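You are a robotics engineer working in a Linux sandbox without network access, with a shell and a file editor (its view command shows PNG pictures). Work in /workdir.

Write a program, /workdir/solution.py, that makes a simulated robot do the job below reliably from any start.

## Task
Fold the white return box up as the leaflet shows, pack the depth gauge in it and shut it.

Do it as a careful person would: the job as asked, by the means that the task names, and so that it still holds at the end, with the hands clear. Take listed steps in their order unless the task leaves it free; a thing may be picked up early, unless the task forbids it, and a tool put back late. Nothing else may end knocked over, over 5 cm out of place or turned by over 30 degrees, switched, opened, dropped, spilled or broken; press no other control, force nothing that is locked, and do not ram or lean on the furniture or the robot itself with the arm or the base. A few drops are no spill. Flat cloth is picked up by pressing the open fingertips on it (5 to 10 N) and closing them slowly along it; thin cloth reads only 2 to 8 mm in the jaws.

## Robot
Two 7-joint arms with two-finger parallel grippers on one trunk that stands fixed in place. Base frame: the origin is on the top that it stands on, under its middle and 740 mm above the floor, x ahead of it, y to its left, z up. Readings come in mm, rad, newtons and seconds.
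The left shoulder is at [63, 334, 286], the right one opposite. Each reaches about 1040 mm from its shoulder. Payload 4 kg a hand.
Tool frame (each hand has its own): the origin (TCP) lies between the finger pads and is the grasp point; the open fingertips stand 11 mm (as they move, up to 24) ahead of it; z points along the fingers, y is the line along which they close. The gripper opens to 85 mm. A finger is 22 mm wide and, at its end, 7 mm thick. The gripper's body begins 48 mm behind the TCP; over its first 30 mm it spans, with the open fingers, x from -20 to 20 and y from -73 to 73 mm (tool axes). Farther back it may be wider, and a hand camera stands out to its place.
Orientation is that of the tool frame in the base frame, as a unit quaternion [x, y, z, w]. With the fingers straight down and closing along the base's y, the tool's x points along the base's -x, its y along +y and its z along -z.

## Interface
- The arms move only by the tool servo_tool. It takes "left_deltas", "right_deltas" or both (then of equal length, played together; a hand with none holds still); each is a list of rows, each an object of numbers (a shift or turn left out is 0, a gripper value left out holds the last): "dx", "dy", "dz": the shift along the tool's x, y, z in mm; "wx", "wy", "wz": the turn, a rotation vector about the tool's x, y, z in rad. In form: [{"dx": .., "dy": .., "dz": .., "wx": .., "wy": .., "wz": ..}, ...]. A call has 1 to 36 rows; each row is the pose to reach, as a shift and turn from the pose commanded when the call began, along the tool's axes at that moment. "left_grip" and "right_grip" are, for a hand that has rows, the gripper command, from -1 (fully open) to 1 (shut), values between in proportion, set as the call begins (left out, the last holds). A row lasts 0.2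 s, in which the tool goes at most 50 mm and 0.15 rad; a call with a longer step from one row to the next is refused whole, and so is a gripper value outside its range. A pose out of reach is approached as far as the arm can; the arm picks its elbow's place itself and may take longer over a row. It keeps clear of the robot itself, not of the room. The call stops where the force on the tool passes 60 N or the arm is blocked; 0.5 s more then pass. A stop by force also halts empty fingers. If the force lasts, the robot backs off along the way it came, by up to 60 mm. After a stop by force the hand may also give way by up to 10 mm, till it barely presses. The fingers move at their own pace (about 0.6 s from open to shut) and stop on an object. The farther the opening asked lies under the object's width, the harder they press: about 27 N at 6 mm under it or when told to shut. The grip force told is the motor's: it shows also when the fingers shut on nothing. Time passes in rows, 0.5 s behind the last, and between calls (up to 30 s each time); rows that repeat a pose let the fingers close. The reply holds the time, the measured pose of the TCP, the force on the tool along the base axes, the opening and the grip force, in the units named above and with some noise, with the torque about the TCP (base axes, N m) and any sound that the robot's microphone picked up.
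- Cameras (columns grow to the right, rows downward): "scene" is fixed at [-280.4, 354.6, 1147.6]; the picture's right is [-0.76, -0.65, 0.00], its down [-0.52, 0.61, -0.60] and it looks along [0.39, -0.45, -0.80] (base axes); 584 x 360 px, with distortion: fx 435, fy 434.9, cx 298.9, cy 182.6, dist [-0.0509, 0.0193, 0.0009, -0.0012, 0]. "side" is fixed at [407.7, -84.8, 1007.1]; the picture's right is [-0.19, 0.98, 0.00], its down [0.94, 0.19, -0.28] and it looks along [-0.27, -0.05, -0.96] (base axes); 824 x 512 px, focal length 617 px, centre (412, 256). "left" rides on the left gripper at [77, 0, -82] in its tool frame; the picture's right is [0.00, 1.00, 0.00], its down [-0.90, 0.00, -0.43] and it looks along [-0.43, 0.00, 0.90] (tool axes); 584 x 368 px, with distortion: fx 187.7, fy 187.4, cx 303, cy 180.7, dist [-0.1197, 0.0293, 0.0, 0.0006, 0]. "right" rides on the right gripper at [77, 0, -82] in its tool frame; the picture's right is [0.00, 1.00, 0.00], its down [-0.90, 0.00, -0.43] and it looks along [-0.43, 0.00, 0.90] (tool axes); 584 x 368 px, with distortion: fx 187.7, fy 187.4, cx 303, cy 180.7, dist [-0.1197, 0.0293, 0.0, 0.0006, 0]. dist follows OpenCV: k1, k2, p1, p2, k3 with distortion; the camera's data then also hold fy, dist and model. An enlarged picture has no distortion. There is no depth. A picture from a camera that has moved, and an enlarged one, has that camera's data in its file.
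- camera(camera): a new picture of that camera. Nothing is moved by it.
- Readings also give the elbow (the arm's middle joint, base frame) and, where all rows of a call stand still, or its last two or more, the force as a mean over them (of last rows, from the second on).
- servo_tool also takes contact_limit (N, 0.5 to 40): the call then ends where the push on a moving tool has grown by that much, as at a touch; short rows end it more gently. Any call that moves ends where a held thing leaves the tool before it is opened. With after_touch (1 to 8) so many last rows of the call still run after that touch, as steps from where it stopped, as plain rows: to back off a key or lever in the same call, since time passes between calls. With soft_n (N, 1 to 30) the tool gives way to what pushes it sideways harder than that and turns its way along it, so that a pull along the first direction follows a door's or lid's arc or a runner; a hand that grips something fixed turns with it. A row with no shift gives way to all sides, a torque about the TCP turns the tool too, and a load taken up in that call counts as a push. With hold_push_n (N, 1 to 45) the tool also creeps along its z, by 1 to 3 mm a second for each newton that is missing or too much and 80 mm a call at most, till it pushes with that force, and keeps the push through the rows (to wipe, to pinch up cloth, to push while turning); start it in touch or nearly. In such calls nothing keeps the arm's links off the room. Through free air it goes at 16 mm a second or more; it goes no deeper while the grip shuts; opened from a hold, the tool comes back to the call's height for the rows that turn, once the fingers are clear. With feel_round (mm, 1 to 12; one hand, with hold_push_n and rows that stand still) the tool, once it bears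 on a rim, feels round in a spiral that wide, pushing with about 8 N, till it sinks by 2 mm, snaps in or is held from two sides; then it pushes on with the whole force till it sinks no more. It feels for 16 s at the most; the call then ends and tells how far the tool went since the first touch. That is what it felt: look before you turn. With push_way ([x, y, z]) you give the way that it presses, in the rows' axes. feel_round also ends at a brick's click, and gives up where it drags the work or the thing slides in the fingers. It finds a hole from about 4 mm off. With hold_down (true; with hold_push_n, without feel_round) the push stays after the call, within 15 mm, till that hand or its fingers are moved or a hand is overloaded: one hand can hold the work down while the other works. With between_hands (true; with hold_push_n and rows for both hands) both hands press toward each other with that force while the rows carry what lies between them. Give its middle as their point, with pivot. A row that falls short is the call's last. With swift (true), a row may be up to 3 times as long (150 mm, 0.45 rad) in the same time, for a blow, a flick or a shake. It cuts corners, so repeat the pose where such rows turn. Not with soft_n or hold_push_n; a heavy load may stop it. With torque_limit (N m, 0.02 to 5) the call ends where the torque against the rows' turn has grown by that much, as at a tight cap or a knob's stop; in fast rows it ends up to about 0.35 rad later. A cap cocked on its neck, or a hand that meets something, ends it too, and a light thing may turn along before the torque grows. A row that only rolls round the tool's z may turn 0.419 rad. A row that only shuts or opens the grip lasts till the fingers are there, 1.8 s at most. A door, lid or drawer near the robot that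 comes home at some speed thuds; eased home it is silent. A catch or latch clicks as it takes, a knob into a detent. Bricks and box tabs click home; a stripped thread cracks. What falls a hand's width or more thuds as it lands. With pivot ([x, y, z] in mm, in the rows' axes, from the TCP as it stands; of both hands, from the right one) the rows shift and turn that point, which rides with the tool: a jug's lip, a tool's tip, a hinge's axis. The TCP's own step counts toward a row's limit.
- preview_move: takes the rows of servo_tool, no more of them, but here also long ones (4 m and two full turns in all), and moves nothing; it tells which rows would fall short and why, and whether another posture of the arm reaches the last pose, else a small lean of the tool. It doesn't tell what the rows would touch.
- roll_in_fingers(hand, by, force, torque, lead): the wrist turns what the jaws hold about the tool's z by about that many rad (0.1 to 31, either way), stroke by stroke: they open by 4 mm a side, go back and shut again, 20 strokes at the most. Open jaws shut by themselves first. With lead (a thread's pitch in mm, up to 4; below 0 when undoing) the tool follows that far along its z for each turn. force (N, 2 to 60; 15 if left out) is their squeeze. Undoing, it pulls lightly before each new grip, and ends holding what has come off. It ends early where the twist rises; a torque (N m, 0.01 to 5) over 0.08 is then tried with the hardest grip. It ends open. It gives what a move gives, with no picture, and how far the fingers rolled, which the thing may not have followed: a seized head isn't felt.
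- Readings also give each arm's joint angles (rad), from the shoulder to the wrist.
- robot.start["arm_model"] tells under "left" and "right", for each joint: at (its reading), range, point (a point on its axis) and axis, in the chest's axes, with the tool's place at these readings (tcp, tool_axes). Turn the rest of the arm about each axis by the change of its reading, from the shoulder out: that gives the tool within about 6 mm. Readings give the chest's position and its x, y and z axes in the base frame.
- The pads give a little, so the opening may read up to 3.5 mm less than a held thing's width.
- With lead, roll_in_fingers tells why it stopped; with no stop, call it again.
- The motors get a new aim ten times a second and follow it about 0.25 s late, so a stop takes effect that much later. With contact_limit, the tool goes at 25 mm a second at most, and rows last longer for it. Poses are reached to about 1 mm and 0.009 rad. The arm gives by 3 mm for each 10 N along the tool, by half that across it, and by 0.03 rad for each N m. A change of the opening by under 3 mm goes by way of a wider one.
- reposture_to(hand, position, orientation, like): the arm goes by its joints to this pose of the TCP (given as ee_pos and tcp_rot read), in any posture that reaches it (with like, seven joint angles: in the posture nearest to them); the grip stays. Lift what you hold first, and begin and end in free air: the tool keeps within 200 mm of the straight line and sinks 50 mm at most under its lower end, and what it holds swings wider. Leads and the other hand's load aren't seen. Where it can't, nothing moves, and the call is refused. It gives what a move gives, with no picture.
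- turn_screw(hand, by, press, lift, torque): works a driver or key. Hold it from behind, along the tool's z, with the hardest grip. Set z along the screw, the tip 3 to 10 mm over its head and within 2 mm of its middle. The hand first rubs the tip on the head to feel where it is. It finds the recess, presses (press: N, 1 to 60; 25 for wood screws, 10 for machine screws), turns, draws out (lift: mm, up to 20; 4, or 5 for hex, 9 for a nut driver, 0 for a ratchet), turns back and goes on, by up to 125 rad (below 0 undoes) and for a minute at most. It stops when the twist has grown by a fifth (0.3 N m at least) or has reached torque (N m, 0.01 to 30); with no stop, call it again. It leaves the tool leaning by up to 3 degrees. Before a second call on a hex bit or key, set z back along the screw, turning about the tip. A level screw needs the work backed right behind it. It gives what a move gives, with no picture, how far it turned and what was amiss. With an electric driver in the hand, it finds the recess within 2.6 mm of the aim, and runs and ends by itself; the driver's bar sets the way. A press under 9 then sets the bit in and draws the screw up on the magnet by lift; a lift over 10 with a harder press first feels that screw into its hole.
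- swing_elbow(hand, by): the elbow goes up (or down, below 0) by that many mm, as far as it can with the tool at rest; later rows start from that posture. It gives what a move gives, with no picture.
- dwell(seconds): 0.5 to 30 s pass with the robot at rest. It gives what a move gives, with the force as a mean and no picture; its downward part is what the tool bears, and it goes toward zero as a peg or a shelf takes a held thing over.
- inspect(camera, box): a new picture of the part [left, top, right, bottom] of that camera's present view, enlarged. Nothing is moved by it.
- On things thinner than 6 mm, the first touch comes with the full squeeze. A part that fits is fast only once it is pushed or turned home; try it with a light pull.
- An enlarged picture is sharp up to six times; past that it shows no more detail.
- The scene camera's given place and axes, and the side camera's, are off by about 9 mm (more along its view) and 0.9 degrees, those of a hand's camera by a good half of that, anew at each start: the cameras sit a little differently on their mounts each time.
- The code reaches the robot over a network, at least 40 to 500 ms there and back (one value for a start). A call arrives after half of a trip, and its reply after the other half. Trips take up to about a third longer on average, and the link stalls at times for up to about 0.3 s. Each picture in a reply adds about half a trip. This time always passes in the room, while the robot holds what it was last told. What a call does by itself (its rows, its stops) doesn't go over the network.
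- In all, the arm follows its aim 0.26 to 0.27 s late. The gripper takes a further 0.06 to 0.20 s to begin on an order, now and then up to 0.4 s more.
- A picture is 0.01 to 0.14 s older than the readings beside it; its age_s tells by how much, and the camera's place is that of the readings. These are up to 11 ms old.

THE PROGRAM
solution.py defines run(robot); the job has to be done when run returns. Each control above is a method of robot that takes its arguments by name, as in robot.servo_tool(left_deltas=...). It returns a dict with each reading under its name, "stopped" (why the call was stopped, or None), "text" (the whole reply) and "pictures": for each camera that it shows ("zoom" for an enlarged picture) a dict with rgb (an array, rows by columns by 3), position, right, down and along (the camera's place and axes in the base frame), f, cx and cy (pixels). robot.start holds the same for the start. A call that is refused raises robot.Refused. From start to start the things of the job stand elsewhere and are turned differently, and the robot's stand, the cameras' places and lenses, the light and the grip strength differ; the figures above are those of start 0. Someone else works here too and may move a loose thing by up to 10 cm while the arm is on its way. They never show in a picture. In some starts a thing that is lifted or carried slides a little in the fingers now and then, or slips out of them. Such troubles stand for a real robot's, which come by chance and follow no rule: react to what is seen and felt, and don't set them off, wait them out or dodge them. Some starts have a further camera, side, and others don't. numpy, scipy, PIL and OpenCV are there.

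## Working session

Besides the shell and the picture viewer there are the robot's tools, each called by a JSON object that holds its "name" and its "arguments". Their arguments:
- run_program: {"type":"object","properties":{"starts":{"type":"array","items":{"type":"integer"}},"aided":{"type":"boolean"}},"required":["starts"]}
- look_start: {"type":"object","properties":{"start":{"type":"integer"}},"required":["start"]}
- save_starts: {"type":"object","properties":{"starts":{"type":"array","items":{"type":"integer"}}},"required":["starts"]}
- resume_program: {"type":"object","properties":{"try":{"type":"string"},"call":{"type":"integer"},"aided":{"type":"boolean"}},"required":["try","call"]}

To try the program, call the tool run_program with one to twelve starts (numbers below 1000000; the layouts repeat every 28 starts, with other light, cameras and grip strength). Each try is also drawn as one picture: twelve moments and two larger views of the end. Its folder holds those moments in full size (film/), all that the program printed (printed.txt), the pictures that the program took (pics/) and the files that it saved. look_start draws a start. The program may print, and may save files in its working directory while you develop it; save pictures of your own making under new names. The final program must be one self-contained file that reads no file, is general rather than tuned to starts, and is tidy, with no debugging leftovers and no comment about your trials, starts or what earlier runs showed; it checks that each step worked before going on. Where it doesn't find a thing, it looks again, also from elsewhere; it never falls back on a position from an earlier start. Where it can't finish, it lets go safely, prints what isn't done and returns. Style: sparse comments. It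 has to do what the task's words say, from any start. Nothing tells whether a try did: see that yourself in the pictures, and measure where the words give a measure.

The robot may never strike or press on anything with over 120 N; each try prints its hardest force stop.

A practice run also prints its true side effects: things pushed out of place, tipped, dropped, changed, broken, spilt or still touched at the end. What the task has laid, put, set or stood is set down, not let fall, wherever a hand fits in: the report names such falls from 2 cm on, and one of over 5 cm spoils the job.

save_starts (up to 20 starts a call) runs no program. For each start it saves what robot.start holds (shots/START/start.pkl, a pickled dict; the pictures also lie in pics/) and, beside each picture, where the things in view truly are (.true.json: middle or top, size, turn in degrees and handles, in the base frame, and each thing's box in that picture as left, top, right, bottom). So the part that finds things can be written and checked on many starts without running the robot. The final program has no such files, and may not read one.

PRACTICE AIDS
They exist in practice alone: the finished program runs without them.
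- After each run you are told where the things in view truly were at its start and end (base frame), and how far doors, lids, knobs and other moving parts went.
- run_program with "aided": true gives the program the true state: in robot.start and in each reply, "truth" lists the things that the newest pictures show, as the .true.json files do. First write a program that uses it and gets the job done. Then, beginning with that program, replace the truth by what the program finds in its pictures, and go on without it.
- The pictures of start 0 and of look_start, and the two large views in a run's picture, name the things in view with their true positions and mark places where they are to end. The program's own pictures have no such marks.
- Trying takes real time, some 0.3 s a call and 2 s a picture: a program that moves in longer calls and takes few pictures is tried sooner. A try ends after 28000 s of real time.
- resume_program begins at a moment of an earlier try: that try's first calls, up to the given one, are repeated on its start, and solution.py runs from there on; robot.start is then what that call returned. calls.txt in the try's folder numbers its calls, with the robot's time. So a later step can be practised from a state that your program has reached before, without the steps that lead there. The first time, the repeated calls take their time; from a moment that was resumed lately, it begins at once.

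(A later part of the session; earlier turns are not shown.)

```bash
cd /workdir && cat src/c_eyes.py
```

```text
# ---------------------------------------------------------------- seeing

class View:
    """One picture of a hand's camera, in colour measures that shadows hardly change."""

    def __init__(self, picture, hand, eyes):
        self.picture, self.hand, self.eyes = picture, hand, eyes
        self.axes = vec(picture['right'], picture['down'], picture['along'])
        rgb = picture['rgb'].astype('f4')
        soft = cv2.GaussianBlur(rgb, (0, 0), 0.8)
        logs = np.log(soft + 3)
        hue = logs[..., 0] - logs[..., 2]
        if hand not in eyes.brown:
            lit = hue[soft.max(2) > 45]
            eyes.brown[hand] = np.median(lit[lit > np.percentile(lit, 96) - 0.12])
        brown = eyes.brown[hand]
        self.hue = hue - brown
        self.light = soft.mean(2)
        self.green = logs[..., 1] - (logs[..., 0] + logs[..., 2]) / 2
        self.pale = (rgb[..., 1] + rgb[..., 2]) / 2 - rgb[..., 0] * (np.exp(-brown) + np.exp(0.06 - brown / 2)) / 2
        self.wood = np.clip((self.hue + 0.3) / 0.1, 0, 1) * (abs(self.green - 0.06) < 0.16)
        self.bare = self.wood * (self.hue > -0.12) * (self.light > 45)
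        self.white = np.clip((-0.28 - self.hue) / 0.1, 0, 1) * np.clip((self.light - 40) / 25, 0, 1)

    def eye(self):
        return vec(*self.picture['position']) + self.eyes.mount[self.hand][:3] @ self.axes

    def project(self, points, mount=None):
        c, m = self.picture, self.eyes.mount[self.hand] if mount is None else mount
        q = ((points - vec(*c['position'])) @ self.axes.T - m[:3]) @ rot(np.radians(m[3:]))
        z = np.maximum(q[..., 2], 1e-3)
        x, y = q[..., 0] / z, q[..., 1] / z
        r2 = np.minimum(x * x + y * y, 6)
        k1, k2, p1, p2, k3 = c.get('dist', [0] * 5)
        k = 1 + k1 * r2 + k2 * r2 ** 2 + k3 * r2 ** 3
        uv = np.stack([c['f'] * (x * k + 2 * p1 * x * y + p2 * (r2 + 2 * x * x)) + c['cx'],
                       c.get('fy', c['f']) * (y * k + 2 * p2 * x * y + p1 * (r2 + 2 * y * y)) + c['cy']], -1)
        return np.where((r2 < 6)[..., None], uv, -1e3)

    def read(self, layer, uv):
        uv = (uv - 0.5).astype('f4')
        return cv2.remap(layer.astype('f4', copy=False), uv[..., 0], uv[..., 1], cv2.INTER_LINEAR)

    def plan(self, layer, grid):
        return self.read(layer, self.project(grid))


def ground(centre, half, cell, z=0.0):
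    x, y = (centre[k] + np.arange(-half[k], half[k] + 1e-6, cell) for k in (0, 1))
    return np.stack(np.broadcast_arrays(x[:, None], y[None, :], z), -1)


def blend(folds, usual, share):
    return {**folds, **{n: min(SQUARE, share * a + (1 - share) * folds.get(n, 0)) for n, a in usual.items()}}


def best_match(layers, patterns, grid, turns):
    """Slide and turn the patterns over the layers; gives (score, x, y, turn) of the best fit."""
    best, mid = (-np.inf,), (len(patterns[0]) - 1) // 2
    layers = [cv2.copyMakeBorder(a.astype('f4'), mid, mid, mid, mid, cv2.BORDER_CONSTANT) for a in layers]
    for turn in turns:
        M = cv2.getRotationMatrix2D((mid, mid), float(turn), 1)
        score = sum(cv2.matchTemplate(a, cv2.warpAffine(p.astype('f4'), M, p.shape), cv2.TM_CCORR)
                    for a, p in zip(layers, patterns))
        at = np.unravel_index(score.argmax(), score.shape)
        best = max(best, (float(score[at]), *grid[at][:2], float(turn)))
    return best


def rim_pattern(mask, width):
    """Weights that sum to one just inside the mask, and to minus one just outside."""
    inside = mask & (ndimage.distance_transform_edt(mask) <= width)
    outside = ~mask & (ndimage.distance_transform_edt(~mask) <= width)
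    return inside / max(inside.sum(), 1) - outside / max(outside.sum(), 1)


class Eyes:
    def __init__(self, arms):
        self.arms, self.card, self.brown = arms, Card(), {}
        self.mount = {h: np.zeros(6) for h in (*HANDS, 'scene')}
        self.certainty = np.diag(np.tile(vec(4, 4, 5, .5, .5, .5), 2) ** -2)

    def look(self, h):
        return View(self.arms.note(self.arms.robot.camera(camera=h))['pictures'][h], h, self)

    def search(self, views, place, folds, half, turns, cell=4):
        """The box's rough place, within half of the given one; gives its score too."""
        frames = self.card.frames(place, folds)
        patch, grid = ground(place, (280, 280), cell), ground(place, (half + 280, half + 280), cell)
        layers = [v.plan(v.white - v.wood, grid) / 2 / len(views) for v in views]
        patterns = [rim_pattern(np.isfinite(self.card.cast(frames, v.eye(), patch)[0]), 14 / cell) for v in views]
        if not any(folds.values()):
            layers, patterns = [np.clip(sum(layers) * len(views), -.5, .5)], patterns[:1]
        score, x, y, turn = best_match(layers, patterns, grid, turns)
        return vec(x, y, wrap(place[2] + turn)), score

    def home_in(self, views, place, folds, half, turns):
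        """Tall parts seem to shift farther than they do, so a long way is gone in steps."""
        for _ in range(4):
            way = offset(self.search(views, place, folds, half, turns)[0], place)
            if norm(way[:2]) < 10:
                return place + way
            place, half, turns = place + way * (.7, .7, 1), 30 + 0.5 * norm(way[:2]), range(-12, 13, 3)
        return place

    def colours(self, views, place, folds):
        """How many pixels within the card's outline show the table, and how many show white."""
        points = self.card.rim_points(self.card.frames(place, folds), slice(None))[0]
        counts = vec(0, 1)
        for v in views:
            uv, mask = v.project(points), np.zeros(v.hue.shape, 'u1')
            for i in range(len(self.card.names)):
                corners = uv[(self.card.owner == i) & (uv[:, 0] > -1e3)]
                if len(corners) > 4:
                    cv2.fillPoly(mask, [corners[::2].astype('i4')], 1)
            mask = cv2.erode(mask, np.ones((3, 3))) > 0
            counts += v.bare[mask].sum(), v.white[mask].sum()
        return counts

    def bare(self, views, place, folds):
        table, white = self.colours(views, place, folds)
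        return table / (table + white)

    def support(self, views, place, folds, hinges=('floor',)):
        """How well the pictures bear out the panels that hang on these hinges."""
        frames = self.card.frames(place, folds)
        among = np.isin(self.card.owner, sum(map(self.card.hanging_on, hinges), []))
        edges = [self.match_rim(v, frames, 3, among)[3:] for v in views]
        return (sum(2 * np.sum(good * (1 - abs(shift) / 5)) - 0.15 * len(good) for shift, good in edges)
                + self.colours(views, place, folds) @ vec(-1, 0.3) / 40)

    def locate(self, views, place, folds, usual, finished, half, turns):
        """The best fit near the place. The hinges in usual were to be bent to those angles, and most likely are if that finished."""
        likely = {name: a if finished else folds.get(name, 0) for name, a in usual.items()}

        def worth(p, f, hinges=('floor',)):
            misses = abs(vec(*(f[name] - a for name, a in likely.items())))
            return self.support(views, p, f, hinges) - np.sum(np.minimum(misses, 20) / 2 + misses / 16) * (1 if finished else .4)

        def measured(p):
            f = max((blend(folds, usual, t) for t in np.arange(0, 1.25, 0.1)), key=lambda f: worth(p, f, usual))
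            for name, a in usual.items():
                angles = np.r_[f[name], a, min(0, a - 10, folds.get(name, 0)) - 5:min(SQUARE, a + 26):5]
                f = max(({**f, name: b} for b in angles), key=lambda f: worth(p, f, [name]))
            return f

        def fitted(p, f):
            fit = self.refine(views, p, f, {name: 5 if name in usual else 2 for name in (*usual, 'back', 'lid') if abs(f.get(name, 0)) > 5})
            for name in f:
                if abs(fit.folds[name] - f[name]) > 5:
                    fit.folds = max(fit.folds, {**fit.folds, name: f[name]}, key=lambda g: worth(fit.place, g, [name]))
            return worth(fit.place, fit.folds), fit

        fits, best = [], lambda options: max(options, key=lambda option: option[0])[1]
        for share in (0,) if not usual else (1, 0, .25, .55) if finished else (0, 1, .25, .55):
            guess = blend(folds, usual, share)
            found = self.home_in(views, place, guess, half, turns)
            new = [fitted(p, guess) for p in [place, found][:1 + (norm(offset(found, place)) > 5)]]
            if usual:
                new.append(fitted(best(new).place, measured(best(new).place)))
            fits += new
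            if best(fits).share > 0.5:
                break
        return best(fits)

    def match_rim(self, view, frames, span, among=True):
        """For the rim points in view: their indices, pixels, normals, and the shift to the edge seen there."""
        card, eye = self.card, view.eye()
        points, ways = card.rim_points(frames, slice(None))
        across = unit(np.cross(ways, points - eye))
        uv = view.project(points)
        normal = unit(view.project(points + ways * .5) - uv)[:, ::-1] * vec(1, -1)
        rate = np.sum((view.project(points + across * .1) - uv) * normal, 1) * 10
        size = vec(*view.pale.shape[::-1])
        pick = np.flatnonzero(((uv > 8) & (uv < size - 8)).all(1) & (abs(rate) > 0.1) & among)
        fan = lambda pixels: points[pick, None] + (across[pick] / rate[pick, None])[:, None] * pixels[:, None]
        depth, white = card.cast(frames, eye, fan(vec(-.2, .2)))
        pick = pick[(white[:, 0] != white[:, 1]) & (depth.min(1) > 0.985)]
        if not len(pick):
            return pick, uv[pick], normal[pick], np.zeros(0), np.zeros(0, bool)
        fine = card.cast(frames, eye, fan(np.arange(-6.125, 6.2, .25)))[1]
        model = ndimage.gaussian_filter1d((fine[:, 1:] + fine[:, :-1]) / 2, 3.2, axis=1)[:, 8:-8:2]
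        model -= model.mean(1, keepdims=True)
        power = np.maximum(np.sum(model ** 2, 1), 1e-6)[:, None]
        lines = uv[pick, None] + normal[pick, None] * np.arange(-4 - span, 4.1 + span, .5)[:, None]
        pale, hue = (np.lib.stride_tricks.sliding_window_view(view.read(a, lines), 17, 1) for a in (view.pale, view.hue))
        gain = np.einsum('nsk,nk->ns', pale, model) / power
        likeness = gain * np.sqrt(power / (17 * pale.var(2) + 17 * 2 ** 2))
        likeness[(np.einsum('nsk,nk->ns', hue, model) / power > -0.22) | (gain < 10)] = 0
        rows, k = np.arange(len(pick)), np.clip(likeness.argmax(1), 1, likeness.shape[1] - 2)
        a, b, c = (likeness[rows, k + d] for d in (-1, 0, 1))
        shift = (k + np.clip((a - c) / np.minimum(2 * (a - 2 * b + c), -1e-6), -.5, .5)) / 2 - span
        return pick, uv[pick], normal[pick], shift, (b > 0.85) & (b >= a) & (b >= c) & (np.minimum(a, c) > 0)

    def refine(self, views, place, folds, loose=None, learn=False):
        """Fit the box's place, the loose hinges {name: spread} and the cameras' mounts to the edges seen."""
        loose, card, before = loose or {}, self.card, dict(self.mount)
        x0 = np.r_[self.mount['left'], self.mount['right'], place, [folds.get(n, 0) for n in loose]]
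        prior = np.diag(np.r_[np.zeros(12), vec(30, 30, 10, *loose.values()) ** -2])
        prior[:12, :12] = self.certainty
        frames_of = lambda x: card.frames(x[12:15], {**folds, **dict(zip(loose, x[15:]))})
        mount_of = lambda x, v: x[:6] if v.hand == 'left' else x[6:12]
        x = x0.copy()
        for span in (8, 5, 3, 2, 2):
            self.mount = dict(before, left=x[:6], right=x[6:12])
            found = [self.match_rim(v, frames_of(x), span) for v in views]
            trials = [x] + list(x + 0.01 * np.eye(len(x)))
            frames = [frames_of(y) if k == 0 or k > 12 else None for k, y in enumerate(trials)]
            J, r = [], []
            for v, (pick, _, normal, shift, good) in zip(views, found):
                along = np.array([np.sum(v.project(card.rim_points(f or frames[0], pick[good])[0], mount_of(y, v)) * normal[good], 1)
                                  for y, f in zip(trials, frames)])
                J.append((along[1:] - along[0]).T / 0.01)
                r.append(shift[good])
            J, r, dx = np.concatenate(J), np.concatenate(r), np.zeros(len(x))
            for width in span * vec(1, .6, .4, .25):
                w = 1 / (1 + ((r - J @ dx) / width) ** 2) ** 2
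                information = J.T * w @ J + prior
                dx = np.linalg.solve(information, J.T * w @ r + prior @ (x0 - x))
            x = x + dx
            x[15:] = np.minimum(x[15:], SQUARE)
        close = np.sum(abs(r - J @ dx) < 1)
        fit = Fit(x[12:15], {**folds, **dict(zip(loose, x[15:]))}, close / max(1, sum(len(f[0]) for f in found)), close,
                  np.sqrt(np.diag(np.linalg.inv(information)))[12:])
        self.mount = before
        if learn and fit.share > 0.3:
            self.mount = dict(before, left=x[:6], right=x[6:12])
            self.certainty = np.linalg.inv(np.linalg.inv(information)[:12, :12])
        return fit


class Fit:
    def __init__(self, place, folds, share, count, spread):
        self.place, self.folds, self.share, self.count, self.spread = place, folds, share, count, spread


def find_gauge(views, centre, half, cell, turns):
    """Match the gauge's top (dark frame, pale display, green button); gives its place and a score."""
    x, y, _ = np.moveaxis(ground((0, 0), (66, 66), cell), -1, 0)
    mean = lambda mask: mask / mask.sum()
    body, button = (abs(x) < 46) & (abs(y) < 26), (abs(x - 31) < 11) & (abs(y + 10) < 7)
    display = (abs(x + 10) < 26) & (abs(y) < 17)
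    frame = body & ~display & (x < 18)
    patterns = [(mean(display) - mean(frame)) / 3, 2 * (mean(button) - mean(frame)), -rim_pattern(body, 10 / cell) / 3]
    grid = ground(centre, (half, half), cell, GAUGE[2])
    found = []
    for v in views:
        layers = np.log(np.clip(v.light, 25, None)), np.clip(v.green, 0.1, 0.4), v.wood
        seen = v.plan(np.ones_like(v.wood), grid) > 0.99
        found.append(best_match([seen * v.plan(a - a.mean(), grid) for a in layers], patterns, grid, turns))
    score, *place = max(found)
    return vec(*place), score


class Table:
    """The table's top as a rectangle, with the things on it that are not part of the job."""
    CELL, HALF, TALL = 10, 1100, 280

    def __init__(self, views, covered, feet):
        grid = ground((0, 0), (self.HALF, self.HALF), self.CELL)
        xy = grid[..., :2]
        free = np.max([v.plan(v.wood, grid) for v in views], 0) > 0.5
        known = norm(xy[..., None, :] - feet).min(-1) < FOOT + 15
        known[self.cells(covered)] = True
        free |= ndimage.binary_dilation(known, iterations=2)
        parts, _ = ndimage.label(ndimage.binary_opening(free, iterations=3))
        top = xy[parts == np.bincount(parts[parts > 0]).argmax()]
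        top = top + np.random.default_rng(0).uniform(-.5, .5, top.shape) * self.CELL
        bins = np.arange(-1.5 * self.HALF, 1.5 * self.HALF, self.CELL)
        counts = lambda turn: np.array([np.histogram(a, bins)[0] for a in (top @ rot_z(turn)[:2, :2]).T])
        turn = max(np.arange(0, 90, 0.5), key=lambda t: np.sum((counts(t)[:, 2:] - counts(t)[:, :-2]) ** 2.0))
        low, high = np.array([bins[np.flatnonzero(c > 0.2 * c.max())[[0, -1]] + (0, 1)] for c in counts(turn)]).T
        axes = rot_z(turn)[:2, :2].T
        self.normals, self.limits = np.r_[-axes, axes], np.r_[-low, high]
        inside = self.limits - xy @ self.normals.T
        things = ndimage.binary_opening((inside.min(-1) > 0) & ~free, np.ones((5, 5)))
        distance, nearest = ndimage.distance_transform_edt(~things, return_indices=True)
        self.distance = (distance - 0.5) * self.CELL
        # A wall may stand close behind the side that the things are on.
        long_sides = np.tile(high - low == min(high - low), 2)
        crowd = np.sum(inside[things & (norm(xy - vec(200, 0)) < 700)] < 250, 0)
        rear = np.argmax(crowd * long_sides)
        self.overhang = np.where(np.arange(4) == rear, 50, np.where(long_sides, 600, 100))
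        # The leaflet leans back from its front edge.
        parts, count = ndimage.label(things)
        fronts = np.r_[0, ndimage.maximum(inside[..., rear], parts, np.arange(count) + 1)]
        self.depth = fronts[parts[tuple(nearest)]] - inside[..., rear] + 15

    def cells(self, points):
        index = np.round((points[..., :2] + self.HALF) / self.CELL).astype(int).clip(0, 2 * self.HALF // self.CELL)
        return index[..., 0], index[..., 1]

    def inside(self, points):
        return (self.limits - points[..., :2] @ self.normals.T).min(-1)

    def clearance(self, points):
        cells, z = self.cells(points), points[..., 2]
        beside = np.maximum(self.distance[cells], np.maximum(z - self.TALL, 0.42 * z - 0.91 * self.depth[cells]))
        return np.minimum(beside, (self.limits + self.overhang - points[..., :2] @ self.normals.T).min(-1))
```

```bash
cd /workdir && cat src/d_plan.py
```

```text
# ---------------------------------------------------------------- planning

HOVER, GRASP_Z, CARRY_Z, OVER_WALL_Z = 215, 22, 34, 71
REST = {h: (vec(410, 220 * k, 390), tool(0)) for h, k in OUTWARD.items()}


def walls(folds):
    """The points of standing walls that a hand can pinch, with the hand's heading."""
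    sides = [(84 * sx, 0, 90) for sx, side in SIDES.items() if folds.get(f'{side} side', 0) > 59]
    return [(x, -58, 0) for x in (0, -35, 35) if folds.get('front', 0) > 75] + sides


def handles(folds):
    """Poses that slide the box, by a wall or else by pressing on a panel, and the least radius that they can turn it on."""
    panels = (0, 0, 0, 150), (0, 0, 90, 150), (0, 157, 0, 140), (0, 157, 90, 140), (101, 0, 0, 60), (-101, 0, 0, 60), (0, -126, 90, 80), (0, 229, 90, 60)
    return ([(finger((x, y, 14), heading + k), 0) for x, y, heading in walls(folds) for k in (0, 180)] or
            [(tip_at((x, y, CARD), tool(heading + k), (0, 0, finger_reach(85))), radius) for x, y, heading, radius in panels for k in (0, 180)])


def gauge_pose(place, z, lean):
    """The hand on the gauge at (x, y, heading), leaning along its length."""
    return vec(*place[:2], z + abs(lean) / 7), rot_z(place[2]) @ tool(0, (lean, 0))


def penalty(room):
    return np.clip(15 - room, 0, None) / 2 + 4 * np.clip(-room, 0, 20)


def nearest(grid, place):
    return np.unravel_index(norm(offset(grid, place) * (1, 1, 2)).argmin(), grid.shape[:3])


def distances(toll, start):
    """What it costs to get from the start to each cell of a grid over x, y and turn."""
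    far, strides = np.full(toll.shape, np.inf), norm(ground((0, 0), (1, 1), 1)[:, :, None] + np.outer((-1, 0, 1), (0, 0, 1)))
    far[start] = 0
    for _ in range(max(toll.shape) + 15):
        around = np.pad(np.pad(far, ((0, 0), (0, 0), (1, 1)), 'wrap'), ((1, 1), (1, 1), (0, 0)), 'edge')
        far = np.minimum(far, ndimage.grey_erosion(around, structure=-strides)[1:-1, 1:-1, 1:-1] + toll)
    return far


def course(grid, far, goal):
    cells = [goal]
    while True:
        near = [(i, j, k % far.shape[2]) for i, j, k in np.array(cells[0]) + list(itertools.product((0, -1, 1), repeat=3))
                if 0 <= i < far.shape[0] and 0 <= j < far.shape[1]]
        at = min(near, key=lambda n: far[n])
        if not 0 < far[at] < far[cells[0]]:
            return np.array([grid[n] for n in cells])
        cells.insert(0, at)


class Stance:
    """One way to do a step: poses in the box frame that the working and the holding hand must reach."""

    def __init__(self, work, hold, way=None):
        self.work, self.hold, self.way = work, hold, way


class Planner:
    """Chooses where the box lies for each step, how it gets there, and how the hands travel."""
    AMPLE = 30

    def __init__(self, arms, card, table):
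        self.arms, self.card, self.table, self.tolls = arms, card, table, {}
        self.grid = np.stack(np.meshgrid(np.arange(80., 661, 20), np.arange(-560., 561, 20), np.arange(0., 360, 10),
                                         indexing='ij'), -1)

    def room(self, h, pose):
        centres, radii = self.arms.balls(h, *pose)
        return np.minimum(self.arms.ease(h, *pose, centres, radii), (self.table.clearance(centres[..., :12, :]) - radii[:12]).min(-1))

    def work_room(self, h, pose):
        """The room, or less where the hand has fallen short before."""
        hand = self.arms.balls(h, *pose)[0][..., :9, :2]
        return np.min([self.room(h, pose)] + [norm(hand - spot).max(-1) - 25 for spot in self.arms.barred[h]], 0)

    def box_room(self, places, folds):
        borne = place_points(places, vec((70, -50, 0), (-70, -50, 0), (50, 90, 0), (-50, 90, 0)))
        room = np.minimum(self.table.inside(borne).min(-1), self.AMPLE)
        live = room > -20
        points = place_points(places[live], self.card.outline(vec(0, 0, 0), folds))
        feet = norm(points[..., None, :2] - self.arms.feet).min(-1) - FOOT - 3
        feet = np.where(points[..., 2] > 2 * CARD, feet, np.maximum(feet + 15, 15 + feet / 10))
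        room[live] = np.minimum(room[live], np.minimum(feet, self.table.clearance(points) - 5).min(-1))
        return room

    def step_room(self, places, step, least=-40):
        """The best margin that the step has at each place, and the index of the choice that gives it."""
        base = np.minimum(self.box_room(places, step.before), self.box_room(places, step.after))
        base = np.minimum(np.minimum(base, step.margin(places)), self.table.inside(place_points(places, step.borne)).min(-1))
        if step.sequel:
            base = np.minimum(base, self.step_room(places, step.sequel, least)[0])
        best, choice = np.full(len(places), float(least)), np.zeros(len(places), int)
        for index, (h, stance) in enumerate(step.choices):
            room, g = base - 0.3 * index, OTHER[h]
            if step.force:
                room = np.minimum(room, self.table.inside(place_pose(places, stance.hold[0])[0]) - 36)
            tests = [{g: p} for p in stance.hold] + [{h: p} for p in stance.work]
            tests += [{k: above(p[0], HOVER)} for k, p in ((h, stance.work), (g, stance.hold)) if p]
            tests += [{h: a, g: b} for a, b in zip(stance.work, stance.hold + stance.hold[-1:] * len(stance.work))]
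            tests += [{h: above(stance.work[0], HOVER), g: above(b, z)} for b in stance.hold[:1] for z in (0, HOVER)]
            tests += [{h: raised(stance.work[-1], 180), g: raised(b, 180)} for b in stance.hold[-1:]]
            for test in tests:
                live = room > best
                poses = {k: place_pose(places[live], p) for k, p in test.items()}
                margin = self.arms.apart(poses, skip=8) if len(poses) == 2 else self.work_room(*poses.popitem())
                room[live] = np.minimum(room[live], margin)
            choice[room > best] = index
            best = np.maximum(best, room)
        for place in step.failed_at:
            best = np.minimum(best, np.maximum(norm(offset(places, place) * (1, 1, 2)) - 30, -3))
        return best, choice

    def handle_room(self, h, places, handle, radius):
        pose = place_pose(places, handle)
        room = np.minimum(self.work_room(h, pose), self.room(h, place_pose(places, above(handle, HOVER))) + 5)
        return np.minimum(room, self.table.inside(pose[0]) - 55) if radius else room

    def toll(self, folds):
        """How awkward it is to slide the box through each place of the grid."""
        key = (*(folds.get(n, 0) > 30 for n in ('left front ear', 'flap', 'back')), *walls(folds))
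        if key not in self.tolls:
            room = self.box_room(self.grid, folds)
            places, reach = self.grid[room > -20], np.full(np.sum(room > -20), -60.)
            for (handle, radius), h in itertools.product(handles(folds), HANDS):
                live = reach < 15
                reach[live] = np.maximum(reach[live], self.handle_room(h, places[live], handle, radius))
            room[room > -20] = np.minimum(room[room > -20], reach)
            self.tolls[key] = penalty(room)
        return self.tolls[key]

    def goal(self, place, steps):
        """The grid's index of a place that suits the first step, and as many of the next as may be."""
        toll = self.toll(steps[0].before)
        far = distances(toll, nearest(self.grid, place))
        cells = np.random.default_rng(0).permutation(np.flatnonzero(toll < 7))
        for count in (4000, 30000):
            cells_tried = cells[:count]
            places = self.grid.reshape(-1, 3)[cells_tried]
            room = self.step_room(places, steps[0], -15)[0]
            if np.sum(room > 18) >= 10:
                break
        worth = 3 * np.minimum(room, 18) + 0.3 * room - 0.4 * far.flat[cells_tried]
        for step in steps[1:]:
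            live = room > 8
            room[live] = np.minimum(room[live], self.step_room(places[live], step, 8)[0])
            worth += 8 * np.clip((room - 8) / 12, 0, 1)
        return np.unravel_index(cells_tried[worth.argmax()], far.shape)

    def box_course(self, place, folds, goal):
        return course(self.grid, distances(self.toll(folds), nearest(self.grid, place)), goal)

    def hop(self, place, folds, places):
        """The longest straight slide along the places that one hand can make: hand, handle and line."""
        options = []
        for k, goal in enumerate(places):
            change = offset(goal, place)
            line = place + np.linspace(0, 1, 16)[:, None] * change
            if k and (norm(change[:2]) > 230 or abs(change[2]) > 130):
                break
            loss = min(self.box_room(np.r_[[place], places[:k + 1]], folds).min(), 10) - self.box_room(line, folds).min()
            for (handle, radius), h in itertools.product(handles(folds), HANDS):
                room = self.handle_room(h, line, handle, radius).min()
                slip = radius * np.radians(abs(change[2])) - norm(np.diff(place_pose(line, handle)[0], axis=0)).sum()
                options.append((k + 2 * min(room, 5) + min(room, 40) / 50 - 2 * max(0, loss - 4) - max(0, slip) / 4, h, handle, line))
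        return max(options, key=lambda o: o[0])[1:]

    def grasps(self, h, gauge, rim):
        """The ways to take the gauge, as (room, flip, lean)."""
        for flip, lean in itertools.product((0, 180), (0, 15, -15, 30, -30)):
            poses = stacked([gauge_pose(gauge + (0, 0, flip), z, lean) for z in (GRASP_Z, HOVER)])
            yield min(self.work_room(h, poses).min(), self.off_card(h, poses, rim)), flip, lean

    def off_card(self, h, poses, rim):
        centres, radii = self.arms.balls(h, *poses)
        return (norm(centres[:, 1:7, None] - rim) - radii[1:7, None]).min()

    def takers(self, gauge, rim):
        room = {h: max(self.grasps(h, gauge, rim))[0] for h in HANDS}
        return [h for h in HANDS if room[h] >= min(10, max(room.values()))]

    def carry(self, gauge, rim, ends):
        """A low way for the gauge to the best of the ends (x, y, heading): the hand, its lean, and (x, y, heading, z) along it."""
        spots, options = ground((250, 0), (500, 800), 20, CARRY_Z)[:, :, None], []
        gap = lambda points, others: norm(points[..., None, :2] - others[:, :2]).min(-1, initial=1e3)
        free = np.minimum(gap(spots, rim[rim[:, 2] > 47]) - 100, gap(spots, self.arms.feet) - FOOT - 60)
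        near_wall = lambda points: gap(points, rim[rim[:, 2] > 8]) < 80
        risk = 4 * (self.table.inside(spots) < 25) + near_wall(spots)
        for h in HANDS:
            S, grasps = self.arms.shoulder[h], list(self.grasps(h, gauge, rim))
            far = distances(risk + penalty(np.minimum(free, self.room(h, (spots, rot_z(bearing(spots - S)) @ tool(0))))), nearest(spots, gauge))
            for rank, end in enumerate(ends):
                cell = nearest(spots, end)
                track = np.r_[[gauge], course(spots, far, cell)[:-1], [end]]
                heights = np.where(near_wall(track), OVER_WALL_Z, CARRY_Z)
                for room, flip, lean in sorted(grasps, key=lambda g: abs(g[2]) / 4 - min(g[0], 25))[:5]:
                    headings = vec(gauge[2] + flip, end[2])
                    rolls = wrap(headings - bearing(track[[0, -1]] - S))
                    track[:, 2] = bearing(track - S) + np.interp(range(len(track)), (0, max(1, len(track) - 6)), rolls)
                    poses = stacked([gauge_pose(p, z, lean) for p, z in zip(track, heights)] + [gauge_pose(end, HOVER, lean)])
                    room = min(25, room, self.work_room(h, poses).min(), self.off_card(h, poses, rim) + 10)
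                    cost = far[cell] / 6 + abs(rolls[1] - rolls[0]) / 60 + rank / 10 + abs(lean) / 5
                    options.append((room + min(room, 0) - cost, h, lean, np.c_[track, heights]))
        return max(options, key=lambda o: o[0])[1:]

    def parking(self, gauge, places):
        """Places for the gauge well away from these places of the box."""
        spots = ground((250, 0), (350, 700), 50, GRASP_Z).reshape(-1, 3)
        room = np.min([norm(spots[:, None, :2] - places[:, :2]).min(1) - 330, self.table.inside(spots) - 50,
                       self.table.clearance(spots) - 110, norm(spots[:, None, :2] - self.arms.feet).min(1) - FOOT - 110], 0)
        reach = np.max([self.room(h, (spots, rot_z(bearing(spots - S)) @ tool(0))) for h, S in self.arms.shoulder.items()], 0)
        room = np.minimum(np.minimum(room, 3 * reach), 40)
        spots = sorted(spots[room > room.max() - 20], key=lambda spot: norm(spot[:2] - gauge[:2]))
        return [vec(*spot[:2], heading) for spot in spots[::1 + len(spots) // 12] for heading in (-90, 0, 90)]

    def aside(self, h, others):
        """A pose for the hand, clear of the other hand's poses."""
        S, options = self.arms.shoulder[h], []
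        for r, a, z in itertools.product((320, 420), range(-105, 106, 15), (HOVER + 30, 360)):
            pose = vec(*(S[:2] + r * vec(*cs(a))), z), tool(a)
            room = min(2 * self.room(h, pose), self.arms.apart({h: (pose[0][None], pose[1][None]), OTHER[h]: others}).min(), 70)
            options.append((room - 0.03 * norm(pose[0] - self.arms.aim[h][0]), pose))
        return max(options, key=lambda o: o[0])[1]

    def route(self, h, start, goal, height):
        start = above(start, height)
        arcs = [[start, *self.arms.swing(h, start, above(goal, height), 14, bulge), goal] for bulge in (0, 60, -60, 120, -110, -160)]
        return max(arcs, key=lambda arc: min(self.room(h, stacked(arc[2:-2])).min(), 10))

    def rate(self, plan, height, then):
        """For goals to be reached one after another: the cost, how much the arms would overlap on the way, and the moves."""
        now, legs, cost, overlap = dict(self.arms.aim), [], len(plan) + height / 100, 0
        for leg in plan:
            legs.append({h: self.route(h, now[h], goal, height) for h, goal in leg.items()})
            poses = {h: stacked(legs[-1].get(h, [now[h]])) for h in HANDS}
            gaps = self.arms.apart(poses)
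            overlap = max(overlap, min(0, gaps[0], gaps[-1]) - gaps.min())
            for room in (gaps - 10, *(self.room(h, poses[h]) for h in leg)):
                toll = penalty(room)
                cost += toll.max() - max(toll[0], toll[-1] * (leg is plan[-1])) + toll.mean() / len(plan)
            now.update(leg)
        for h, later in then.items():
            cost += 2 * penalty(self.arms.apart({h: stacked(later), OTHER[h]: now[OTHER[h]]}).min() - 20)
        return cost, overlap, legs

    def routes(self, goals, then):
        """Moves that bring the hands to their goals; then holds poses that one of them takes afterwards."""
        in_turn = lambda poses: [[{h: poses[h]} for h in order] for order in itertools.permutations(poses, 2)]
        plans, options = [[goals]] + in_turn(goals), []
        for h, g in ((h, OTHER[h]) for h in goals):
            swept = stacked(self.route(h, self.arms.aim[h], goals[h], HOVER) + then.get(h, []))
            plans.append([{g: self.aside(g, swept)}, {h: goals[h]}] + [{g: goals[g]} for _ in {g} & set(goals)])
        for retreat in [[]] + in_turn(REST):
            options += [self.rate(retreat + plan, height, then) for plan in plans for height in (HOVER, 280, 345)]
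            cost, overlap, legs = min(options, key=lambda o: o[0])
            if cost < 25:
                break
        if overlap > 15:
            raise Setback("the arms are in each other's way")
        return legs
```

```bash
cd /workdir && cat src/e_steps.py
```

```text
# ---------------------------------------------------------------- the steps

class Step:
    """leaves: {hinge: (usual, least)}, the angles at which the step leaves the hinges that it bends."""
    force = 32
    opening = 0
    sequel = None  # a step that has to follow without the box being moved
    movable = True

    def __init__(self, name, leaves, stances, borne=()):
        self.name, self.leaves = name, leaves
        self.usual = {hinge: usual for hinge, (usual, _) in leaves.items()}
        self.choices = list(itertools.product(HANDS, stances))
        self.borne = vec(*[(x, y, 0) for x, y in ((0, 0), *borne)])
        self.before = self.after = {}
        self.failed_at = []

    def adapt(self, job):
        pass

    def margin(self, places):
        return np.inf

    def done(self, job):
        return all(job.angle(hinge) >= least for hinge, (_, least) in self.leaves.items())


def holds(point, heading, lean, sways=(0, 15, -15)):
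    """Poses that press on the point, leaning away toward heading and swaying to its left."""
    c, s = cs(heading)
    return [[finger(point, heading, (lean * c - k * s, lean * s + k * c))] for k in sways]


class Fold(Step):
    """A closed finger prises a panel up by its free edge and bends it past upright, as card springs back."""

    def __init__(self, name, leaves, hinge, heading, length, bend, holders, borne=(), gap=6, lift=28):
        self.hinge, self.heading = vec(*hinge), heading
        self.length, self.bend, self.start, self.lift = length, bend, length + gap, lift
        self.felt = False
        work = [self.pose(self.start, 0), self.bent(bend)]
        super().__init__(name, leaves, [Stance(work, hold) for hold in holders], borne)

    def pose(self, out, z):
        return finger((*(self.hinge + vec(*cs(self.heading)) * (out + 11)), z), self.heading)

    def lead(self, angle):
        return 0

    def bent(self, angle):
        (c, s), L, lap, z = cs(angle), self.length, 0.19 * self.length, 0.5 + self.lead(angle)
        if angle <= 90:
            return self.pose(L * c - 5 * min(1, 2 - angle / 45), z + L * s - lap)
        return self.pose((L - lap) * c + 1.5 * s - 1.5, z + (L - lap) * s - 1.5 * c)

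    def prise(self, job, h):
        """Push against the edge and rise, so that friction takes the edge along; an edge that is up gives way."""
        L = self.length
        push = lambda: job.push(h)[:2] @ cs(self.heading)
        for preload in (16, 19, 22):
            out = L - 5
            job.go(h, [self.pose(self.start, -.3), self.pose(out, -.3)], step=3, hold=2)
            for _ in range(3):
                if push() < preload - 2:
                    out -= (preload - push()) * 0.5
                    job.go(h, [self.pose(out, -.3)], step=3, hold=2)
            if push() < 7:
                return
            job.go(h, [self.pose(out - L * (1 - cs(t)[0]), L * cs(t)[1] + self.lead(t) / 2) for t in range(0, self.lift + 1, 4)], hold=3)
            lifted = push() > 4
            job.go(h, [self.pose(self.start, L * cs(self.lift)[1] - 3), self.pose(self.start, .5)], step=8)
            if lifted:
                return
        raise Setback('the edge did not come up')

    def act(self, job, h, way):
        job.lower(h, self.pose(self.start, 6))
        held = job.arms.pose(OTHER[h])[0]
        self.prise(job, h)
        dragged = (job.arms.pose(OTHER[h])[0] - held) * (1, 1, 0)
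        job.place = job.place + unit(dragged) * max(0, norm(dragged) - 1.5)
        arc = [self.bent(t) for t in np.linspace(11, self.bend, self.bend // 7)]
        job.go(h, [self.pose(self.start, .5), self.pose(self.length + 1, .5)] + arc, step=5, hold=6)
        self.felt = norm(job.push(h)) > 1.6
        job.go(h, arc[:5:-2] + [self.pose(self.start, self.length / 2)], step=10)
        if not self.felt:
            raise Setback('the finger lost the edge')

    def done(self, job):
        return self.felt and super().done(job)


class CreaseTop(Fold):
    """Of the two close creases the nearer one gives, if the finger rises a little ahead of the edge."""

    def __init__(self, holders):
        super().__init__('crease of the top', {'top': (75, 48)}, (0, -TOP_Y), -90, INNER_END - TOP_Y, 148, holders,
                         [(-40, -100), (40, -100)], lift=44)

    def lead(self, angle):
        return np.interp(angle, (15, 40, 70, 100), (0, 9, 9, 0))


class Ears(Step):
    """A finger sweeps both ears of one side round, well past square."""

    def __init__(self, sx):
        self.sx, self.ears = sx, {sy: f'{SIDES[sx]} {end} ear' for sy, end in ((-1, 'front'), (1, 'back'))}
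        work = [self.pose(sy, turn, z) for turn, z in ((-50, 7), (40, 7), (140, 7), (55, 60)) for sy in self.ears]
        super().__init__(f'{SIDES[sx]} ears', {ear: (82, 75) for ear in self.ears.values()},
                         [Stance(work, hold) for hold in holds((-45 * sx, 0, CARD), 90 + 90 * sx, 26)])

    def pose(self, sy, turn, z=7, off=14.3):
        c, s = cs(turn)
        return finger((self.sx * (82 - 32 * s + off * c), sy * (EAR_Y + 32 * c + off * s), z), 90 - 90 * self.sx)

    def act(self, job, h, way):
        for sy, ear in self.ears.items():
            if job.angle(ear) < self.leaves[ear][1]:
                job.lower(h, self.pose(sy, -50, off=17))
                job.go(h, [self.pose(sy, t) for t in np.linspace(-40, 152, 14)], hold=8)
                job.go(h, [self.pose(sy, t) for t in np.linspace(137, 55, 6)] + [self.pose(sy, 55, 60)])


class RollIn(Step):
    """The outer finger stands the front wall up; the inner one rolls the top over and pinches the tabs home."""
    opening = 85
    thickness = 11.3

    def __init__(self, holders):
        super().__init__('inner wall', {'front': (89, 80), 'top': (82, 0), 'inner': (96, 0)}, [
            Stance([self.pose(way, -100, 25, 85, 30), self.pose(way, -63, 36, 60, 42), self.pose(way, -65, 35, 34, 15),
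                    self.low(way, 11, 18)], hold, way)
            for way in (0, 180) for hold in holders])
        self.shut = False

    def pose(self, heading, y, z, opening, lean):
        c, s = cs(lean)
        return tip_at((0, y + c * opening / 2, z + s * opening / 2), tool(heading, (0, -lean)), (0, 0, finger_reach(opening)))

    def low(self, heading, z, opening):
        """Leaning inward, a pinch lifts the tabs over the floor instead of wedging them into it."""
        return self.pose(heading, -63 - 0.14 * (41 - z), z, opening, -8)

    def pinch(self, job, h, way, x):
        """Rock the pinched wall till the tabs have crept to their slots; gives its thickness then."""
        along = lambda pose: [(pose[0] + vec(x, 0, 0), pose[1])]
        loose = along(self.pose(way, -74, 14, 60, -4))
        if x:
            job.go(h, loose, step=10, hold=1)
            job.go(h, along(self.low(way, 10, 31)), 31, hold=3)
        for _ in range(4):
            job.go(h, along(self.low(way, 11, 18)), 0, hold=6)
            job.go(h, along(self.pose(way, -63, 12, 12, 6)), turn=.04, hold=3)
            job.go(h, along(self.pose(way, -64, 7, 11, -3)), step=2, turn=.04, hold=3)
            thickness = job.arms.gap(h)
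            if not self.thickness < thickness < 28:
                break
        job.go(h, loose, 60, hold=3)
        return thickness

    def act(self, job, h, way):
        pose = lambda *where: self.pose(way, *where)
        job.lower(h, pose(-100, 22, 85, 30))
        job.go(h, [pose(-85, 26, 85, 30), pose(-66, 35, 85, 30), pose(-66, 35, 85, 44)], step=6, hold=2)
        for opening in (70, 56, 44, 34):
            job.go(h, [pose(-66, 35, opening, 44)], opening, hold=1)
        job.go(h, [pose(-66, 35, 34, 15), pose(-66, 34, 34, 0), pose(-65.4, 31, 34, -8)], step=3, turn=.06, hold=2)
        job.go(h, [self.low(way, 10, 31)], 31, step=3, hold=2)
        job.arms.heard = ''
        for x in (0, -35, 35):
            thickness = self.pinch(job, h, way, x)
            clicked = job.arms.heard.count('click') > 1
            if clicked or thickness > 15:
                break
        self.shut = thickness < (15 if clicked else self.thickness)
        job.go(h, [pose(-74, 50, 60, 0), pose(-100, 80, 60, 10)], step=12)

    def done(self, job):
        """Only the locked tabs keep the front wall upright, and with it the sides and their ears."""
        locked = self.shut and super().done(job)
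        if locked:
            job.folds.update(self.usual, **{f'{side} {part}': 89 for side in HANDS for part in ('side', 'front ear')})
        return locked


def lid_point(x, along, inside, back, lid):
    """A point that rides on the lid: so far along it from its hinge, and so far to its inner side."""
    (c, s), (cb, sb) = cs(back + lid), cs(back)
    return vec(x, HALF_Y + BACK * cb + along * c - inside * s, CARD / 2 + BACK * sb + along * s + inside * c)


def behind_lid(x, back, lid, opening=0, gap=0):
    """The fingers against the lid's far edge while it leans back, and on its face once it leans forward."""
    face, edge = (lid_point(x, a, -1.5, back, lid) for a in (84, 114))
    return tip_at((x, max(face[1], edge[1]) + gap, min(face[2], edge[2] - 23.5)), tool(90), (-11, 0, finger_reach(opening)))


class LiftLid(Step):
    """The lid is lifted by a wing, which bends the back wall's hinge."""
    force = 25
    opening = 40

    def __init__(self):
        super().__init__('lid off the table', {'back': (24, 13), 'lid': (0, -90)}, [
            Stance([self.pose(sx, angle) for angle in (0, 20, 40, 60)], hold, sx)
            for sx in SIDES for hold in holds((0, -15, CARD), -90, 24, (-15 * sx, 0))], [(0, 130)])

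    def pose(self, sx, angle):
        return finger(lid_point(sx * 78, 49, 10.5, angle, 0), 90, (0, 35 - angle))

    def act(self, job, h, sx):
        job.lower(h, self.pose(sx, 0))
        job.go(h, [self.pose(sx, 0)], 0, hold=3)
        job.go(h, [self.pose(sx, t) for t in range(5, 61, 5)], hold=8)
        job.go(h, [self.pose(sx, t) for t in range(55, 29, -5)], hold=1)
        job.go(h, [self.pose(sx, 30)], 40, hold=2)


class RaiseBack(Step):
    """A finger pushes the lid from behind till the back wall stands and the lid tips forward."""
    force = 13

    def __init__(self):
        work = [behind_lid(0, 20, 5, gap=15), behind_lid(0, 50, 30), behind_lid(0, 90, 46)]
        super().__init__('back wall', {'back': (47, 36), 'lid': (22, -10)},
                         [Stance(work, hold) for hold in holds((0, -66, 41), -90, 33, (0, 20, -20))], [(0, -97)])

    def act(self, job, h, way):
        start = job.angle('back'), job.angle('lid')
        job.lower(h, behind_lid(0, *start, gap=15))
        job.go(h, [behind_lid(0, *a) for a in np.linspace(start, (80, 15), 14)], step=10)
        job.go(h, [behind_lid(0, 90, t) for t in (15, 25, 35, 46)], step=6, hold=6)
        job.go(h, [behind_lid(0, *a) for a in np.linspace((90, 35), (45, 22), 5)] + [behind_lid(0, 40, 20, gap=10)], step=12)


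class Pack(Step):
    """The gauge is carried low to the box, over the wall, and set down on its floor."""
    force = 0

    def __init__(self):
        super().__init__('depth gauge', {}, [Stance([gauge_pose((0, -5, way), GRASP_Z, 0)], []) for way in (0, 180)])
        self.either, self.gauge = self.choices, None

    def adapt(self, job):
        takers = job.planner.takers(job.gauge, job.rim())
        self.choices, self.gauge = [choice for choice in self.either if choice[0] in takers], job.gauge

    def margin(self, places):
        """The box faces the gauge, which then need not go round the lid."""
        return 54 - abs(wrap(bearing(self.gauge - places) - places[:, 2] + 90)) / 2

    def act(self, job, h, way):
        job.carry_gauge([vec(*place_points(job.place, vec((0, -5, 0)))[0, :2], job.place[2] + turn) for turn in (0, 180)], boxed=True)

    def done(self, job):
        if not job.spot_gauge(job.views, 180):
            job.seek_gauge()
        corners = place_points(job.gauge, GAUGE / 2 * [(a, b, 0) for a in (-1, 1) for b in (-1, 1)])
        job.packed = all((abs(box_pose(job.place, (p, np.eye(3)))[0][:2] - (0, 8)) < (76, 56)).all() for p in corners)
        return job.packed


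class TuckWings(Step):
    """One hand holds the lid half shut; then both hands press the wings in and lower it between the walls."""
    force = 13
    opening = 85
    half = 37

    def __init__(self):
        stances = [Stance([behind_lid(58 * sx, 45, 25, 85, 10), self.block(sx, self.half, 21, 102), self.block(sx, 58, 21, 74), self.block(sx, 68, -3, 86)],
                          [finger((-55 * sx, -58, 47), 90 + 90 * sx, (-25 * sx, -12)), self.prod(sx, self.half, 108), self.prod(sx, 58, 74),
                           self.prod(sx, 58, 115)], sx)
                   for sx in SIDES]
        super().__init__('wings', {'back': (89, 72), 'lid': (52, 38), 'left wing': (85, 0), 'right wing': (85, 0)}, stances,
                         [(-70, -105), (70, -105)])

    def block(self, sx, lid, depth, x):
        """Open fingers, one on the lid's back and one that deep beside its edge at x."""
        low = lid_point(sx * x, 80, depth - 1.5, 88, lid)
        high = lid_point(sx * (x - np.sqrt(85 ** 2 - depth ** 2)), 80, -1.5, 88, lid)
        y = unit(low - high) * sx
        z = unit(y * y[2] - vec(0, 0, 1))
        return tip_at((low + high) / 2, np.stack([np.cross(y, z), y, z], 1), (-11, 0, finger_reach(85)))

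    def prod(self, sx, lid, x):
        """Shut fingers beside the other wing."""
        return tip_at(lid_point(-sx * x, 80, 20, 88, lid), tool(90 + 90 * sx, (-20 * sx, 0)), (-11, 0, 24))

    def act(self, job, h, sx):
        g, half, start = OTHER[h], self.half, (job.angle('back'), job.angle('lid'))

        def both(lids, x):
            job.go_both({h: [self.block(sx, lid, 21, x) for lid in lids], g: [self.prod(sx, lid, x) for lid in lids]}, step=3, hold=2)

        job.lower(h, behind_lid(58 * sx, *start, 85, 15))
        job.go(h, [behind_lid(58 * sx, *a, 85) for a in np.linspace(start, (76, 28), 8)], step=10)
        job.go(h, [self.block(sx, half - 8, 0, 102), self.block(sx, half, 0, 102), self.block(sx, half, 21, 102)], step=6, hold=2)
        # A light touch on each wing keeps the box from creeping once it is no longer held down.
        job.go(h, [self.block(sx, half, 21, 88)], step=3, hold=2)
        p, R = job.local(g)
        job.go(g, [(p + (0, 0, 12), R)], step=4)
        job.go(g, [(p + (-55 * sx, 0, 18), R), self.prod(sx, half, 108)], step=12, hold=1)
        job.go(g, [self.prod(sx, half, 88)], step=4, hold=1)
        both([half], 74)
        for lids in ((43, 48), (53, 58)):
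            both(lids, 74)
            if job.push(h)[2] + job.push(g)[2] > 14:
                raise Setback('a wing stands on the wall')
        both([58], 86)
        job.go(g, [self.prod(sx, 58, 100), raised(self.prod(sx, 58, 115), 10)], step=8)
        job.go(h, [self.block(sx, lid, -3, 86) for lid in (58, 64, 68)], step=4, hold=2)
        job.go(h, [self.block(sx, 50, -8, 86)], step=4, hold=1)

    def done(self, job):
        """A wing left outside the wall would stand at its crease's own angle."""
        seen = lambda wing, angle: job.eyes.support(job.views, job.place, {**job.folds, wing: angle}, [wing])
        tucked = super().done(job) and all(seen(f'{side} wing', 60) < seen(f'{side} wing', 85) + 3 for side in HANDS)
        if tucked:
            job.folds.update({f'{side} {part}': 86 for side in HANDS for part in ('wing', 'back ear')})
        return tucked


class TuckFlap(Step):
    """One finger bends the flap in and stands on the front wall to guide it; the other presses the lid home."""
    force = 0

    def __init__(self):
        stances = []
        for sway in (0, 15, -15):
            R = tool(-90, (sway, -20))
            stances.append(Stance([self.on_lid(87, tilt) for tilt in (40, 12, -4)],
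                                  [self.on_flap(R, 87, 23, 70, 14), self.guide(R, -47, 46), self.guide(R, -85, 70)], R))
        super().__init__('flap and lid', {'back': (90, 83), 'lid': (91, 78), 'flap': (88, 0)}, stances)
        self.presses = 0

    def on_lid(self, back, tilt):
        return tip_at(lid_point(0, 58, -1.5, back, 180 - back - tilt), tool(90, (0, 30)), (11, 0, 24))

    def guide(self, R, y, z):
        return tip_at((0, y, z), R, (-11, 0, 24))

    def on_flap(self, R, back, tilt, bend, gap=0):
        """The finger's corner on the flap's outer face, and above the wall, with the lid at that tilt from level."""
        hinge, (c, s) = lid_point(0, FLAP_Y - LID_Y, 0, back, 180 - back - tilt), cs(bend - tilt)
        return self.guide(R, *(hinge + min(23, (hinge[2] - 51) / s) * vec(0, -c, -s) + (1.5 + gap) * vec(0, -s, c))[1:])

    def tilt(self, job):
        return 180 - job.angle('back') - job.angle('lid')

    def tuck(self, job, h, R):
        g, back, bend, tilt = OTHER[h], job.angle('back'), min(job.angle('flap'), 70), min(self.tilt(job), 23)
        job.go(h, [self.on_lid(back, t) for t in (tilt + 7, tilt)], step=4, hold=2)
        job.lower(g, self.on_flap(R, back, tilt, bend, 14))
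        job.folds['lid'] = 180 - back - tilt
        job.glance()
        job.go(g, [self.on_flap(R, job.angle('back'), tilt, b) for b in np.linspace(bend, 95, 4)] + [self.guide(R, -47, 53)], step=3, hold=2)
        job.go(g, [self.guide(R, -47, 43)], step=3, hold=2)
        job.go(h, [self.on_lid(88, t) for t in np.linspace(tilt, 9.5, 4)], step=2, hold=3)
        job.go(g, [self.guide(R, -47, 50), self.guide(R, -62, 53), self.guide(R, -85, 70)], step=6, hold=2)

    def act(self, job, h, R):
        job.lower(h, self.on_lid(job.angle('back'), self.tilt(job) + 10))
        if self.tilt(job) > 9:
            self.tuck(job, h, R)
        job.go(h, [self.on_lid(89, 7)], step=2, hold=2)
        if job.push(h)[2] > 9:
            raise Setback('the flap stands on the wall')
        job.go(h, [self.on_lid(91, 0)], step=2, hold=3)
        job.go(h, [self.on_lid(91, -5)], step=2, hold=10)
        gave = job.push(h)[2] < 16
        job.go(h, [self.on_lid(91, 10)], step=3)
        if not gave:
            raise Setback('something is in the way of the lid')
        self.presses += 1

    def done(self, job):
        return super().done(job) and self.tilt(job) < (-90, 4, 9)[min(self.presses, 2)]


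def chain(steps, folds):
    for step in steps:
        step.before = folds
        step.after = folds = {**folds, **step.usual}


def leaflet():
    """The steps in their order; the top, wings and flap are creased while they still lie flat."""
    front_holds = holds((0, 42, CARD), 90, 24)
    steps = [Fold(f'{side} side', {f'{side} side': (82, -90), f'{side} front ear': (-28, -90), f'{side} back ear': (-28, -90)},
                  (sx * HALF_X, 0), 90 - 90 * sx, WALL, 166, holds((-45 * sx, 0, CARD), 90 + 90 * sx, 24)) for sx, side in SIDES.items()]
    steps += [Ears(-1), Ears(1),
              CreaseTop(front_holds),
              Fold('front wall', {'front': (43, -90), 'top': (69, -90)}, (0, -HALF_Y), -90, WALL + 1.5, 85, front_holds, gap=24),
              RollIn(holds((0, 42, CARD), 90, 28))]
    steps += [Fold(f'crease of the {side} wing', {f'{side} wing': (58, -90)}, (sx * WING_X, 150), 90 - 90 * sx, WING, 118,
                   holds((-42 * sx, 150, CARD), 90 + 90 * sx, 20), [(-60, 190), (60, 190), (-60, 110), (60, 110)])
              for sx, side in SIDES.items()]
    steps += [Fold('crease of the flap', {'flap': (69, -90)}, (0, FLAP_Y), 90, 31, 130, holds((0, 128, CARD), -90, 30),
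                   [(-40, 205), (40, 205)]),
              LiftLid(), RaiseBack(), Pack(), TuckWings(), TuckFlap()]
    steps[-2].sequel, steps[-1].movable = steps[-1], False
    chain(steps, {})
    return steps
```

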